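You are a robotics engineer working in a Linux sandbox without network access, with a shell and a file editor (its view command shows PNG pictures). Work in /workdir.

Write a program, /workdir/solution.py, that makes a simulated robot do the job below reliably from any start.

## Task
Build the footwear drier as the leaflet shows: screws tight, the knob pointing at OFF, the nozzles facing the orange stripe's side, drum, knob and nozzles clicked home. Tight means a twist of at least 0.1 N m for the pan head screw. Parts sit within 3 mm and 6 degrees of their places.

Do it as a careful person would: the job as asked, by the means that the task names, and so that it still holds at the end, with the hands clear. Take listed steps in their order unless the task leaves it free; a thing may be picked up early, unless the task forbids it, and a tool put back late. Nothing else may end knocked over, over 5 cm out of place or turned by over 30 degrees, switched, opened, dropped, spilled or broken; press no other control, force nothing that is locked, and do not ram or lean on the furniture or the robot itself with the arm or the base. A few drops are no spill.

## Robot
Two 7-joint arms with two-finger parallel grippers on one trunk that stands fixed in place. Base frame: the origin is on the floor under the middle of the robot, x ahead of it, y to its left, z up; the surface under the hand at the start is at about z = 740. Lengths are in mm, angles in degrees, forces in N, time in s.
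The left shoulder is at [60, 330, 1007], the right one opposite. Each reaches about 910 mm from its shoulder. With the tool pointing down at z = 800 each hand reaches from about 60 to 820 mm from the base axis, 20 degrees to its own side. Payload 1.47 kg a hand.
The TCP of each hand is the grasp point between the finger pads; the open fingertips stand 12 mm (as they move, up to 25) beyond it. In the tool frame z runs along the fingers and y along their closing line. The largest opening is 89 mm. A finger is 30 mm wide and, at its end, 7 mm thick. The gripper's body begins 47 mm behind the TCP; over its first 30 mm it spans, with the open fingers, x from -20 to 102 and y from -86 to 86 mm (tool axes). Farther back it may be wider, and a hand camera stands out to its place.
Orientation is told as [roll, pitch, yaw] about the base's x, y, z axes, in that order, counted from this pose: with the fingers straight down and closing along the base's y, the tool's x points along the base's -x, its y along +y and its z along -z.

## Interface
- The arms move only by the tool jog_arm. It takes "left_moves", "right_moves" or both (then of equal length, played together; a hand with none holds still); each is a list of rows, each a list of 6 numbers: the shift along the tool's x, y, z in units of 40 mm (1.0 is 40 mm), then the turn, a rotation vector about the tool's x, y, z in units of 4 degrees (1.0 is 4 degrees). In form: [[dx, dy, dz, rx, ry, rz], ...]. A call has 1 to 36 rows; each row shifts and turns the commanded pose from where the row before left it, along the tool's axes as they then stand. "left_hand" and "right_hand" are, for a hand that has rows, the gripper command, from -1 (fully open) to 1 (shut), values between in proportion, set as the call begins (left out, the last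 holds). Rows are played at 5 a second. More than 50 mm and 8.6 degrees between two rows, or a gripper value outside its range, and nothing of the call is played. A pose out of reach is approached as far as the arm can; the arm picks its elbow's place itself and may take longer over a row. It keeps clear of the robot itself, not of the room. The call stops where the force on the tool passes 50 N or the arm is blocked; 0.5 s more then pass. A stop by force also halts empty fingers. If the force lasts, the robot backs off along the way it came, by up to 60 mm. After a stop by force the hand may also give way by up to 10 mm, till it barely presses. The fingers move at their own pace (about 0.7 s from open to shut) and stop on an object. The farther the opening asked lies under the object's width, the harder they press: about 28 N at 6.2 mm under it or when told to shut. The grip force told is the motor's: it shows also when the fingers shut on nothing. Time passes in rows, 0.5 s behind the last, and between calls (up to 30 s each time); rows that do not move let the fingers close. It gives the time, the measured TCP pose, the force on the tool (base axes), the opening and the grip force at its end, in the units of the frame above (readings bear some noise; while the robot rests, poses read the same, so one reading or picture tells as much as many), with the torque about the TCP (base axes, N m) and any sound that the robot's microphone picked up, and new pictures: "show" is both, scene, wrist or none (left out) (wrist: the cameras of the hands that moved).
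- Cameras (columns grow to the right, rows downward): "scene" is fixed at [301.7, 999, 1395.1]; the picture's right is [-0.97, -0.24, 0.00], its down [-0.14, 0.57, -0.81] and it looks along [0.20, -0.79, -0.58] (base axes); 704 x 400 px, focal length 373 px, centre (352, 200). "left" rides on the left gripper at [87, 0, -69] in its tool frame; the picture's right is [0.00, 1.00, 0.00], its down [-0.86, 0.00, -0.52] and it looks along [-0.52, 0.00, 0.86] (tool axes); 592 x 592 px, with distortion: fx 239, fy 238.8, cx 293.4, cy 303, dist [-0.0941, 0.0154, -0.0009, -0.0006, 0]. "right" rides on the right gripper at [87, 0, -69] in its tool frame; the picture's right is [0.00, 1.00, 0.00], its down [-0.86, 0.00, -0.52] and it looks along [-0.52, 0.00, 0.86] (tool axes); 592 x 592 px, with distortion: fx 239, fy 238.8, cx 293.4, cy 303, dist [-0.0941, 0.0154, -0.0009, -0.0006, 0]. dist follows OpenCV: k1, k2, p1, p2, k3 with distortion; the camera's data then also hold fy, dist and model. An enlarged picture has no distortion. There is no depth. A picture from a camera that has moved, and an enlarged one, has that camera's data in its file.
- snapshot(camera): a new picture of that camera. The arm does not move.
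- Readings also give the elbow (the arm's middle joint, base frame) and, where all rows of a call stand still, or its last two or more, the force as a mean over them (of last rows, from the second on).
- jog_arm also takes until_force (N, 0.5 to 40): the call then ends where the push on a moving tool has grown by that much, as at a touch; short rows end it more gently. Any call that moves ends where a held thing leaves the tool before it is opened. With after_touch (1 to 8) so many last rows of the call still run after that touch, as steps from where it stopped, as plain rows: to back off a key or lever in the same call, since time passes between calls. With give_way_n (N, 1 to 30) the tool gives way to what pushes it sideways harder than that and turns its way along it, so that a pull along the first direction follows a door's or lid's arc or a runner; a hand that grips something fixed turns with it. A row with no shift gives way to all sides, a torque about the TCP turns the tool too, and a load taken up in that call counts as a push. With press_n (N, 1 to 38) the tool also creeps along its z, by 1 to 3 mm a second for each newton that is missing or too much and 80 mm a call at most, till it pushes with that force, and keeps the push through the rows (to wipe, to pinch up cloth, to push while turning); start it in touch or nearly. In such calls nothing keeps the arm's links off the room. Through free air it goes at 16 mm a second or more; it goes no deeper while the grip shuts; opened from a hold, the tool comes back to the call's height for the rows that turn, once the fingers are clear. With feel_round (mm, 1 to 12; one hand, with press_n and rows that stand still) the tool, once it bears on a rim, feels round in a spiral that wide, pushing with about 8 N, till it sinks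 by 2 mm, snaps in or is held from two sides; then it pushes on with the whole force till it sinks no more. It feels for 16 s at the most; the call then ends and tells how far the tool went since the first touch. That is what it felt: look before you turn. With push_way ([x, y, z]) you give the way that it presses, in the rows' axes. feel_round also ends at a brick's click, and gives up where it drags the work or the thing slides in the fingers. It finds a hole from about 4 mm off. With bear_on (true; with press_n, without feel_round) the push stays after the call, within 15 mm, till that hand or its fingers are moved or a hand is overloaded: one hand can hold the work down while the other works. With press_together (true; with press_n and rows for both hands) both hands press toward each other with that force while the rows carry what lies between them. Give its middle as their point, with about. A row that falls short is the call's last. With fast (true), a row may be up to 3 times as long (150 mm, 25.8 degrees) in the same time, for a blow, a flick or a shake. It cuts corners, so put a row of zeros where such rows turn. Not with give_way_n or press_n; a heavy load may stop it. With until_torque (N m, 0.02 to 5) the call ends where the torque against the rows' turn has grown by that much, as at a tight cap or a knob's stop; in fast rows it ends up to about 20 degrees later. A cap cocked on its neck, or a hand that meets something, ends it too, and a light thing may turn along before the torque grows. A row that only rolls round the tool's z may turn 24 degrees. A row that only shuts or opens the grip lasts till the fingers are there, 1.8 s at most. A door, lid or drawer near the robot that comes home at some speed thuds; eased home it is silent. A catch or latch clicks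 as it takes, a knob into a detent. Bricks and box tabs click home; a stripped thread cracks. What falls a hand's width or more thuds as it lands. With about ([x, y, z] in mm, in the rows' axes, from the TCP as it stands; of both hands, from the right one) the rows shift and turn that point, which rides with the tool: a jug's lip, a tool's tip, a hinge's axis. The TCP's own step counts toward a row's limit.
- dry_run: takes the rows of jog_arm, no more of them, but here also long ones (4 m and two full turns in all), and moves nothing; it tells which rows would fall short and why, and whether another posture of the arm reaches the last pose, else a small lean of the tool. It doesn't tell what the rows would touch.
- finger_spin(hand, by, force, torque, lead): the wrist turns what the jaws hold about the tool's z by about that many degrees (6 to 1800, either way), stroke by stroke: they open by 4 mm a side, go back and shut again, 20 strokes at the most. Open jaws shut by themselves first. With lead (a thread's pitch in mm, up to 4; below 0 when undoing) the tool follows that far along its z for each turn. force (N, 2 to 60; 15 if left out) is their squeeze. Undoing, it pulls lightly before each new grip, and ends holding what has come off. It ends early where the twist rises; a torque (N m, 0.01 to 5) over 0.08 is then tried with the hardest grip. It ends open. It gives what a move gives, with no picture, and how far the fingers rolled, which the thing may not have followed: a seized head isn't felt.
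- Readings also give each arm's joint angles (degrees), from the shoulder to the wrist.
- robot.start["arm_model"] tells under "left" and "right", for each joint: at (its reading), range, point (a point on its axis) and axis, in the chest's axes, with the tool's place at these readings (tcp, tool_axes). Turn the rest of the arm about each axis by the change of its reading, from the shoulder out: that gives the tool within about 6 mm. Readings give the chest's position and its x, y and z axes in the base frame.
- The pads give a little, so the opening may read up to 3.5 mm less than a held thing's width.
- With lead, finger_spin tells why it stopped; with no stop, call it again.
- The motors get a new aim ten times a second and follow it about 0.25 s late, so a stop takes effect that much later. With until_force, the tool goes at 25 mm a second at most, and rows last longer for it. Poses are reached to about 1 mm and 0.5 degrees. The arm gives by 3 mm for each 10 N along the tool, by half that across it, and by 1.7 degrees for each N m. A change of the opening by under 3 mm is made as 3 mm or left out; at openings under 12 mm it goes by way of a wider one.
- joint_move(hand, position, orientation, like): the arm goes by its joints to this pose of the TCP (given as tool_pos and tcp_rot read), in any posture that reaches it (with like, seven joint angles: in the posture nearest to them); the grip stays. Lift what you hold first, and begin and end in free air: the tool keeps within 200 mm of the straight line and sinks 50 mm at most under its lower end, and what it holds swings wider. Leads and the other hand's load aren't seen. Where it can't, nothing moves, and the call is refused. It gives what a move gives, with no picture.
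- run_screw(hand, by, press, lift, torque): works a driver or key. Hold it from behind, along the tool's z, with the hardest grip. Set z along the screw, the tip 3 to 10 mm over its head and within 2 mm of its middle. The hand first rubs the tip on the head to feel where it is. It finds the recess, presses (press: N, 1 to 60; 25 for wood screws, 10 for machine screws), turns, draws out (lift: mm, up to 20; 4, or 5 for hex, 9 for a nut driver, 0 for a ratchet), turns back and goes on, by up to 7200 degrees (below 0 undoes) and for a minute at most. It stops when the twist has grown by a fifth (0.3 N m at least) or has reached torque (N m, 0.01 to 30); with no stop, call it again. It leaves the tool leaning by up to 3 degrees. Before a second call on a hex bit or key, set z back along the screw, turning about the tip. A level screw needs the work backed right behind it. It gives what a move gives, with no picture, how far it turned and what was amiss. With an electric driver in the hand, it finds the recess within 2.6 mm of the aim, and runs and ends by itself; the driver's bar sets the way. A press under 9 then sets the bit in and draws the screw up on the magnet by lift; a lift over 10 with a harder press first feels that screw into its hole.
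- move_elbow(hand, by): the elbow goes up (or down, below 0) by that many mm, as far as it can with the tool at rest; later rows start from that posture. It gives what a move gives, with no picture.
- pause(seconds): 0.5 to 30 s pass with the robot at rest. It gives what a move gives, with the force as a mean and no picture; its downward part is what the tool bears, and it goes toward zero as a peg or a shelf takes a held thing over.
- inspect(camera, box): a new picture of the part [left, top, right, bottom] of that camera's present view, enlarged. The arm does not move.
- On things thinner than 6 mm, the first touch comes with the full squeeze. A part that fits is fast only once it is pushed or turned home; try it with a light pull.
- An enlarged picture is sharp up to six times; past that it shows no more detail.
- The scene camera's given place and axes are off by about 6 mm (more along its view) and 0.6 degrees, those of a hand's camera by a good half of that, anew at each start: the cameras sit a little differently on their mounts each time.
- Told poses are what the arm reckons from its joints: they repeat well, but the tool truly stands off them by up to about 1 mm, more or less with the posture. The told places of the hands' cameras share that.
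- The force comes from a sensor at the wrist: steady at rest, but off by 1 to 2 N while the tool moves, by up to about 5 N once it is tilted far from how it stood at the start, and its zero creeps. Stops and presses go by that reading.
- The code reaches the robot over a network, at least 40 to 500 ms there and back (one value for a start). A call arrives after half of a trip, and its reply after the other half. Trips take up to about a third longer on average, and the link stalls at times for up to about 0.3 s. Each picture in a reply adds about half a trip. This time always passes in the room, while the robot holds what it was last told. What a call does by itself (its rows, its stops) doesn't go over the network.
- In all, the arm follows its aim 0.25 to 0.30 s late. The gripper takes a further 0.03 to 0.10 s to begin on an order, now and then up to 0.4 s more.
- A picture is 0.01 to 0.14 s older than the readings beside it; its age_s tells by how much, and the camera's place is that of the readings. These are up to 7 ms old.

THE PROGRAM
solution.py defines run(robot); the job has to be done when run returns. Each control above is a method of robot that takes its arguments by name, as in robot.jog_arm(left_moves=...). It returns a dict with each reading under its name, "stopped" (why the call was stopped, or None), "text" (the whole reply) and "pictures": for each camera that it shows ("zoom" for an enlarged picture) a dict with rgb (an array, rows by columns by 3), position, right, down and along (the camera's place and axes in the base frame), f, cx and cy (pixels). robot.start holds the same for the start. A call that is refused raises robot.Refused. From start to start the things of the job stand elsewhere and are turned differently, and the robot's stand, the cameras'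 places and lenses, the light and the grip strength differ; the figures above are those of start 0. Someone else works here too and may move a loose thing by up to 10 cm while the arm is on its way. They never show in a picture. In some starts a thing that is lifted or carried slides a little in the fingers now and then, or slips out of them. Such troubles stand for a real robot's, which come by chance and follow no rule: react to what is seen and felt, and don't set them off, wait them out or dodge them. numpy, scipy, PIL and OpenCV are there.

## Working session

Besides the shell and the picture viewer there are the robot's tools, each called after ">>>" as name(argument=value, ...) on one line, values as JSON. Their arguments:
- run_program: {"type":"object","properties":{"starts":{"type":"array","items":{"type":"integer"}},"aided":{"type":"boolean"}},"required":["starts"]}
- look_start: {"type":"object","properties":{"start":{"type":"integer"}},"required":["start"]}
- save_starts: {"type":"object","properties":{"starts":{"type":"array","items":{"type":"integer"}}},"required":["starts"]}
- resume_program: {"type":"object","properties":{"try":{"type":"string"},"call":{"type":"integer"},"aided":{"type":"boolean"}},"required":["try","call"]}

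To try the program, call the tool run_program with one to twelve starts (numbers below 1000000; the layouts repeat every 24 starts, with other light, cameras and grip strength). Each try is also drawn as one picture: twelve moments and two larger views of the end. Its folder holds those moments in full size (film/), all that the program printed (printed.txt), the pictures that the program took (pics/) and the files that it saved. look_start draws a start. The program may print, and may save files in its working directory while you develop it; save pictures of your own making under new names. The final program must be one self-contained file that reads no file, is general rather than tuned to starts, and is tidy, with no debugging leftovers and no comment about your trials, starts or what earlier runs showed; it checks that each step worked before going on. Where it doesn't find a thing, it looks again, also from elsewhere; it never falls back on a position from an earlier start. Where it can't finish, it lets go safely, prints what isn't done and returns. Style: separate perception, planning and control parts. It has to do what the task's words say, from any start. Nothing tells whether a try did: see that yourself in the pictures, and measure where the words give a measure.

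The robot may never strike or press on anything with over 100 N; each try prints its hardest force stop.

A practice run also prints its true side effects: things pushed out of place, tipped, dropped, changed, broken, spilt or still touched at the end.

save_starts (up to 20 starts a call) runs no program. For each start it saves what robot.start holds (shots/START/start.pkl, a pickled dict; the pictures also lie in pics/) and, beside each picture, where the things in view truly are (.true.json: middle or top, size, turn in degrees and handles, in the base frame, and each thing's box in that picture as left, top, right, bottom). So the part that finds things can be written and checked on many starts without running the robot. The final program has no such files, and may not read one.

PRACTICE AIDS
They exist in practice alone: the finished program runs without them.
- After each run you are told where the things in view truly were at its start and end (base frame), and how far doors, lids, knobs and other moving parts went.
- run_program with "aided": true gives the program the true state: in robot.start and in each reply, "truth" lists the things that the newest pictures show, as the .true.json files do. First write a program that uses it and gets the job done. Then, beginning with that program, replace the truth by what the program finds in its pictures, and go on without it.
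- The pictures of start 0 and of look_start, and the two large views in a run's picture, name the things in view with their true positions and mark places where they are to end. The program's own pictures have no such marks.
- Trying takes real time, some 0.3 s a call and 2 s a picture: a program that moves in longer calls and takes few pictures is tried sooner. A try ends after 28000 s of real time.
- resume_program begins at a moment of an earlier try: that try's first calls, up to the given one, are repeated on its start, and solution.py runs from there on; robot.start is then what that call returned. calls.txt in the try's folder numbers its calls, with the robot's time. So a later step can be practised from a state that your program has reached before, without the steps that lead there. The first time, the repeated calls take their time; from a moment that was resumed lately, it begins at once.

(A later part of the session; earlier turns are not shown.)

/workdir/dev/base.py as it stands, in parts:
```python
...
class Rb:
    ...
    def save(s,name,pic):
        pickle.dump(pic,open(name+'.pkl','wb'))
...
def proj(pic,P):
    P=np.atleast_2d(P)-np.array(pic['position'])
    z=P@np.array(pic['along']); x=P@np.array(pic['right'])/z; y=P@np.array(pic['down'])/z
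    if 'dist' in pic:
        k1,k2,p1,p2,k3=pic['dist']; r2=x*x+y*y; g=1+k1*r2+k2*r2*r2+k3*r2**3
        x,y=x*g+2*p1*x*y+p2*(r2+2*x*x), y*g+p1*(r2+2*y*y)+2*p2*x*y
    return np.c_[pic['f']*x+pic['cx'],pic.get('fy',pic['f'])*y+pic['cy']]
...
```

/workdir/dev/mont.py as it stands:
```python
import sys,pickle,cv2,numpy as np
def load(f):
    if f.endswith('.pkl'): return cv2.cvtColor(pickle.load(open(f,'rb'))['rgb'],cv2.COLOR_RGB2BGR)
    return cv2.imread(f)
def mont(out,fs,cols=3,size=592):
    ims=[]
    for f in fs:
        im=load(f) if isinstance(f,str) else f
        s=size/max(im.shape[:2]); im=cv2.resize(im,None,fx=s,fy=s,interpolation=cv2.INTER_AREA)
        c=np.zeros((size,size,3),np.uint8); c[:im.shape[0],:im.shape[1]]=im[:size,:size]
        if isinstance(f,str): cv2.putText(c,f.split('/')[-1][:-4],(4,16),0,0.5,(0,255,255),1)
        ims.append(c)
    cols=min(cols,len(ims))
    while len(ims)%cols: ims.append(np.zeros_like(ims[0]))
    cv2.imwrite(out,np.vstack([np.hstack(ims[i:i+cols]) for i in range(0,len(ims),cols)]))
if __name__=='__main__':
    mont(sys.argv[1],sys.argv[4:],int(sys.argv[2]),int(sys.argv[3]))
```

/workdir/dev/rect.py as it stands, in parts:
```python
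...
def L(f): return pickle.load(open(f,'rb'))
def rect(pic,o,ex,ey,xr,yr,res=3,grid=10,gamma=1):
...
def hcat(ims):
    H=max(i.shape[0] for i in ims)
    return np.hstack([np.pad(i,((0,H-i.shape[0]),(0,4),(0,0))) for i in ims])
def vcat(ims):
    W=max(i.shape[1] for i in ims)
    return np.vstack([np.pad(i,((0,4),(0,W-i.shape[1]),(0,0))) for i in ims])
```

View /workdir/pics/m1.png

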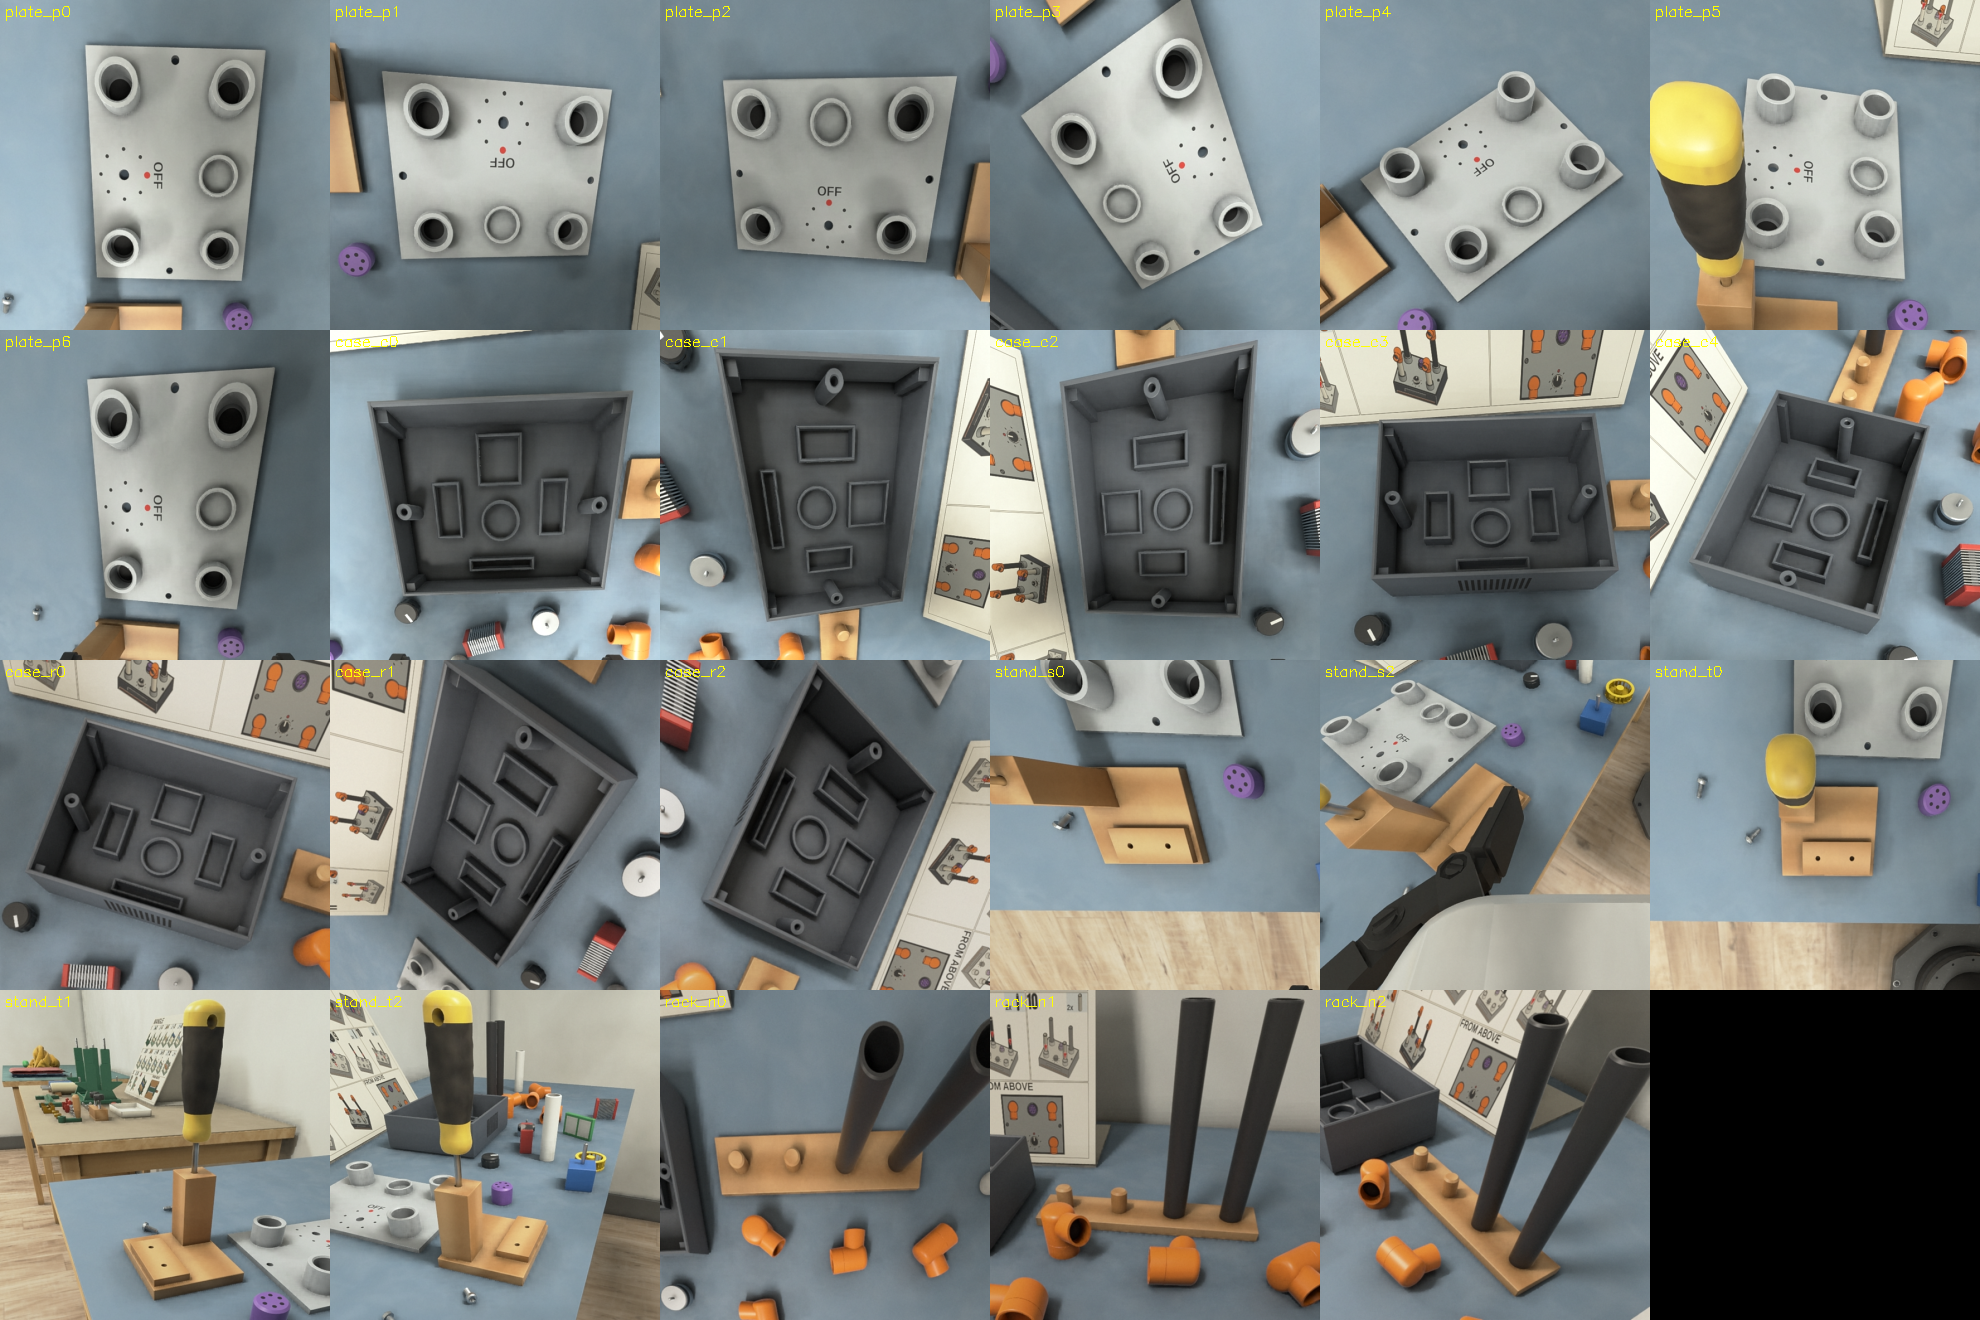

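```bash
cd /workdir; cat > dev/ba.py <<'EOF'
import sys; sys.path.insert(0,'/workdir/dev')
from rect import *
import glob
from scipy.optimize import least_squares
d='/workdir/runs/009_start0/'
def corr(pic,x):
    R=np.c_[pic['right'],pic['down'],pic['along']]; u,s,vt=np.linalg.svd(R); R=u@vt
    q=dict(pic); q['position']=pic['position']+R@x[:3]; R=R@Rot.from_rotvec(np.radians(x[3:6])).as_matrix()
    q['right'],q['down'],q['along']=R.T; return q
def back(pic,uv,z):
    uv=np.atleast_2d(uv); r=np.outer((uv[:,0]-pic['cx'])/pic['f'],pic['right'])+np.outer((uv[:,1]-pic['cy'])/pic['f'],pic['down'])+pic['along']
    return pic['position']+r*((z-pic['position'][2])/r[:,2])[:,None]
if __name__=='__main__':
    def W(p): a=np.radians(179); return np.array([650+p[0]*np.cos(a)-p[1]*np.sin(a),458+p[0]*np.sin(a)+p[1]*np.cos(a)])
    nom=[(22*np.cos(a),-40+22*np.sin(a)) for a in np.radians(np.arange(0,360,45))]+[(96,0),(-96,0),(0,-40)]
    nom=np.array([W(p) for p in nom]); obs=[]; pics=[]
    for f in sorted(glob.glob(d+'plate_p*.pkl')+glob.glob(d+'dial_p*.pkl')):
        pic=L(f); g=pic['rgb'][...,1].astype(np.float32); bg=cv2.medianBlur(pic['rgb'][...,1].copy(),91 if 'dial' in f else 41).astype(np.float32)
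        m=(g<0.72*bg).astype(np.uint8); n,lab,st,c=cv2.connectedComponentsWithStats(m)
        P=back(pic,c,744)[:,:2]; s=pic['f']/330
        ok=(st[:,4]>2*s*s)&(st[:,4]<130*s*s)&(st[:,4]>0.6*st[:,2]*st[:,3])
        P=P[ok];c=c[ok]
        best=max(((sum(np.linalg.norm(P[:,None]+(nom[j]-P[i])-nom,axis=2).min(0)<3),tuple(nom[j]-P[i])) for i in range(len(P)) for j in range(11) if np.linalg.norm(nom[j]-P[i])<15))
        D=np.linalg.norm(P[:,None]+best[1]-nom,axis=2)
        for j in range(11):
            if D[:,j].min()<4: obs.append((len(pics),j,c[D[:,j].argmin()]))
        pics.append(pic); print(f[-12:],best[0],np.round(best[1],1))
    def res(x):
        pc=[corr(p,x) for p in pics]; P=np.c_[x[7:].reshape(-1,2),np.full(11,x[6])]
        return np.concatenate([(proj(pc[i],P[j])[0]-uv)*330/pc[i]['f'] for i,j,uv in obs])
    r=least_squares(res,np.r_[np.zeros(6),744,nom.ravel()],loss='soft_l1',f_scale=.3)
    print(np.round(r.x[:7],2),'rms',np.sqrt(np.mean(r.fun**2)))
    e=r.fun.reshape(-1,2); I=np.array([o[0] for o in obs])
    for i in range(len(pics)): print(i,np.round(e[I==i].mean(0),2),np.round(e[I==i].std(0),2))
    P=r.x[7:].reshape(-1,2); c=(P[8]+P[9])/2; a=np.arctan2(*(P[8]-P[9])[::-1]); print(c,np.degrees(a))
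    print(np.round((P-c)@np.array([[np.cos(a),-np.sin(a)],[np.sin(a),np.cos(a)]]),2))
    np.save('/workdir/dev/cal0.npy',r.x[:6])
EOF
python3 dev/ba.py
```

```text
/dial_p0.pkl 9 [-1.  -2.1]
/dial_p1.pkl 9 [-6.3 -8.1]
/dial_p2.pkl 9 [ 4.7 -6.8]
/dial_p3.pkl 9 [ -3.  -12.4]
/dial_p4.pkl 9 [-6.1 -6.1]
/dial_p5.pkl 9 [-4.1 -2.2]
/dial_p6.pkl 8 [-0.6 -2.5]
plate_p0.pkl 9 [-1.3 -2.2]
plate_p1.pkl 9 [-6.2 -8.2]
plate_p2.pkl 9 [ 4.5 -6.7]
plate_p3.pkl 9 [ -2.8 -12.3]
plate_p4.pkl 9 [-6.2 -6.3]
plate_p5.pkl 9 [-4.3 -2.3]
plate_p6.pkl 8 [-0.8 -2.7]
[-5.5000e+00 -7.0000e-02 -2.7400e+00 -3.1000e-01 -1.1000e-01  3.8000e-01
  7.4657e+02] rms 0.16855529103710234
0 [-0.16 -0.13] [0.03 0.06]
1 [-0.24 -0.24] [0.04 0.07]
2 [-0.18 -0.16] [0.04 0.01]
3 [0.13 0.13] [0.03 0.02]
4 [-0.21 -0.13] [0.05 0.08]
5 [0.11 0.03] [0.06 0.08]
6 [ 0.08 -0.07] [0.01 0.03]
7 [0.   0.07] [0.04 0.09]
8 [-0.16 -0.08] [0.04 0.05]
9 [-0.02 -0.03] [0.04 0.06]
10 [0.25 0.29] [0.07 0.06]
11 [-0.03  0.09] [0.06 0.1 ]
12 [0.27 0.17] [0.07 0.08]
13 [0.24 0.14] [0.07 0.07]
[654.39747073 442.40917508] -165.17801959695817
[[   7.95  -67.88]
 [   6.16  -50.25]
 [  -7.56  -39.05]
 [ -25.19  -40.85]
 [ -36.37  -54.59]
 [ -34.56  -72.23]
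 [ -20.87  -83.41]
 [  -3.24  -81.62]
 [ 112.39    0.  ]
 [-112.39   -0.  ]
 [ -13.9   -61.26]]
```

```bash
cd /workdir; cat > /tmp/a.py <<'EOF'
import sys; sys.path.insert(0,'/workdir/dev')
from ba import *
x=np.load('dev/cal0.npy')
C=lambda n:corr(L(d+n+'.pkl'),x)
def fr(yaw): a=np.radians(yaw); return [np.cos(a),np.sin(a),0],[-np.sin(a),np.cos(a),0]
a=rect(C('plate_p0'),[650,458,746],*fr(179),(-120,120),(-95,95),3.5)
a2=rect(C('plate_p0'),[650,458,771],*fr(179),(-120,120),(-95,95),3.5)
b=rect(C('case_c0'),[693,137,800],*fr(93),(-120,120),(-95,95),3.5,gamma=.7)
c=rect(C('case_c0'),[693,137,757],*fr(93),(-120,120),(-95,95),3.5,gamma=.7)
cv2.imwrite('pics/m1.png',vcat([hcat([a,a2]),hcat([b,c])]))
EOF
python3 /tmp/a.py
```

```text
(no output)
```

View /workdir/pics/m1.png

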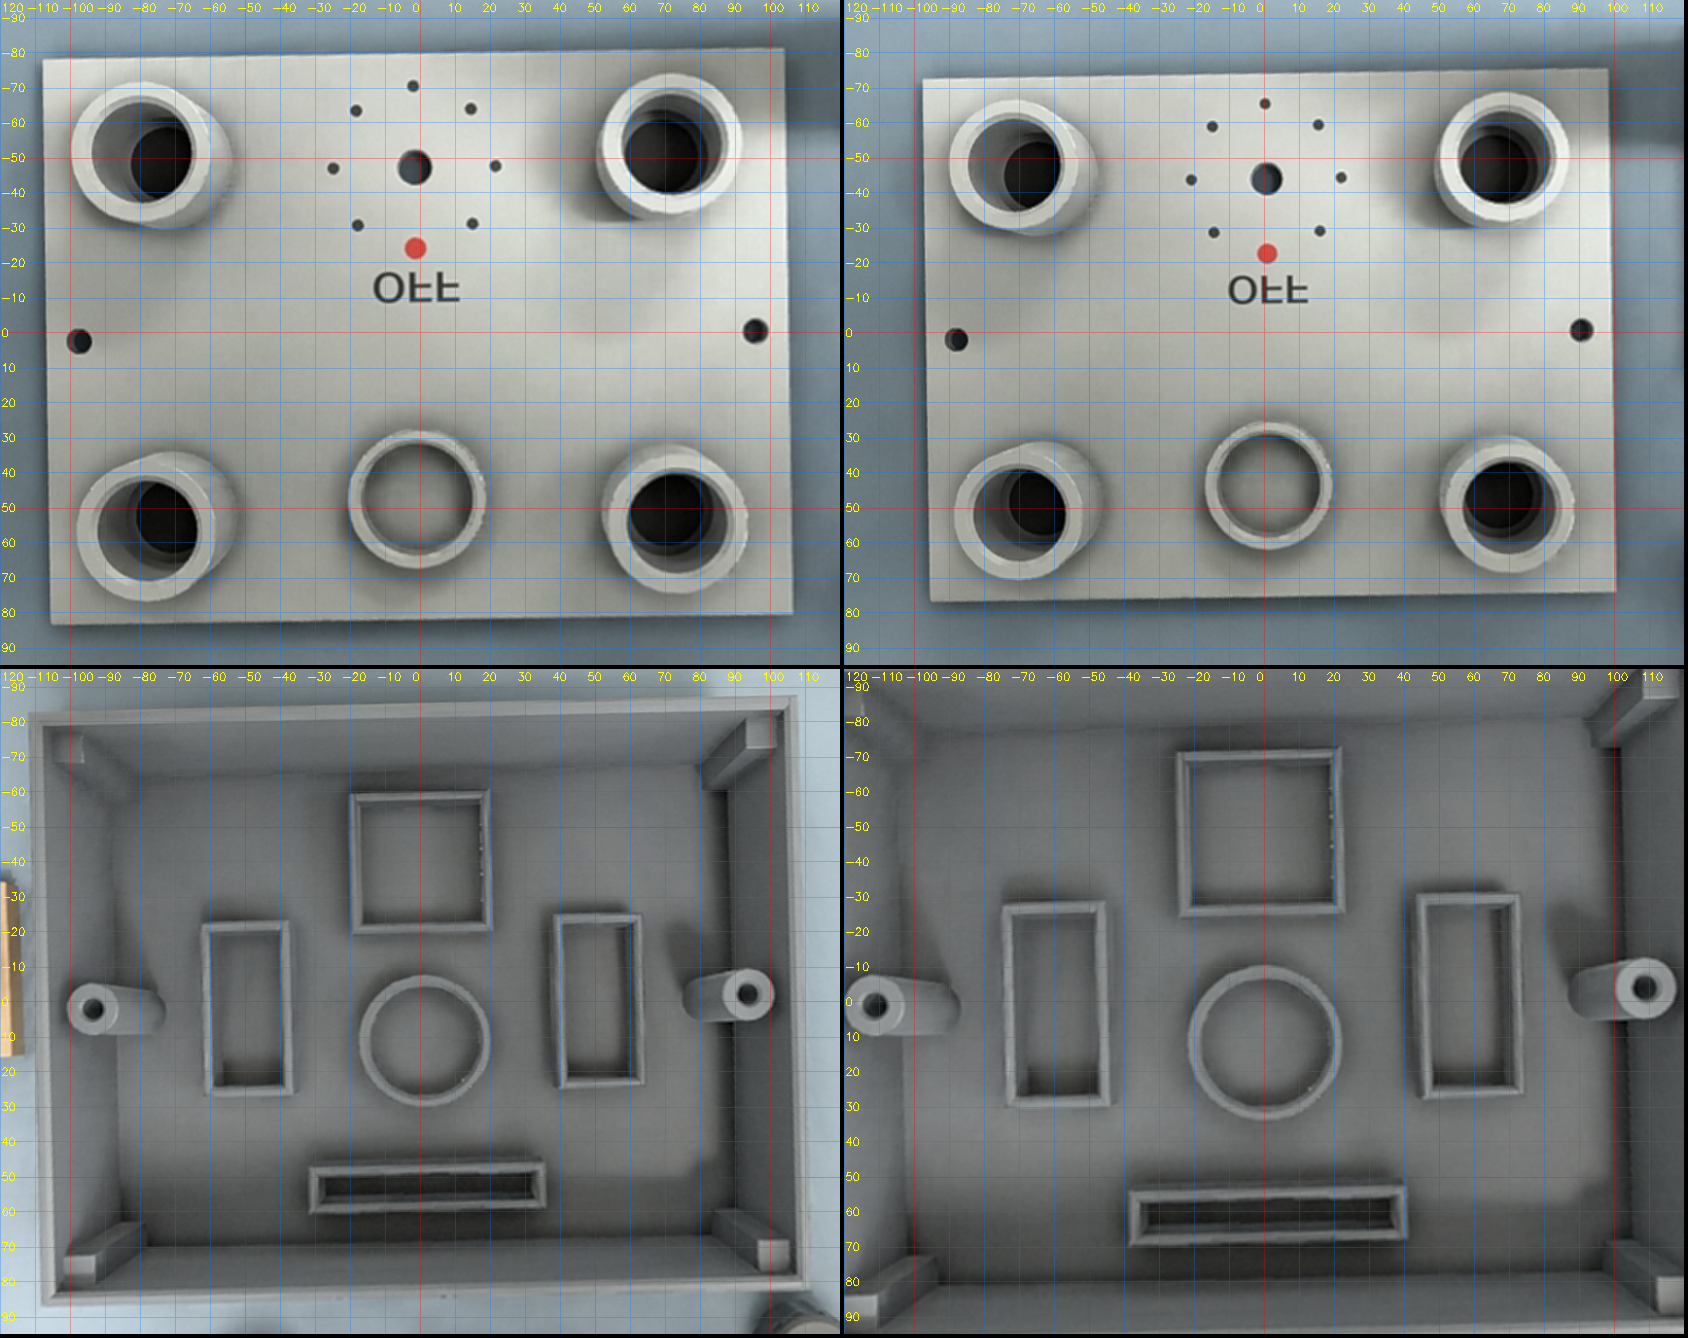

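```bash
cd /workdir; cd runs/009_start0;  python3 ../../dev/mont.py ../../pics/m1.png 6 330 {motor,knob,heater,timer,drum,pod,filter,spipe}_s2.pkl screw_t{1,2}.pkl standz_t{1,2}.pkl noz{A,B,C}_n{0,1}.pkl noz{A,B,C}_n2.pkl casez_c{0,3,4}.pkl
```

```text
(no output)
```

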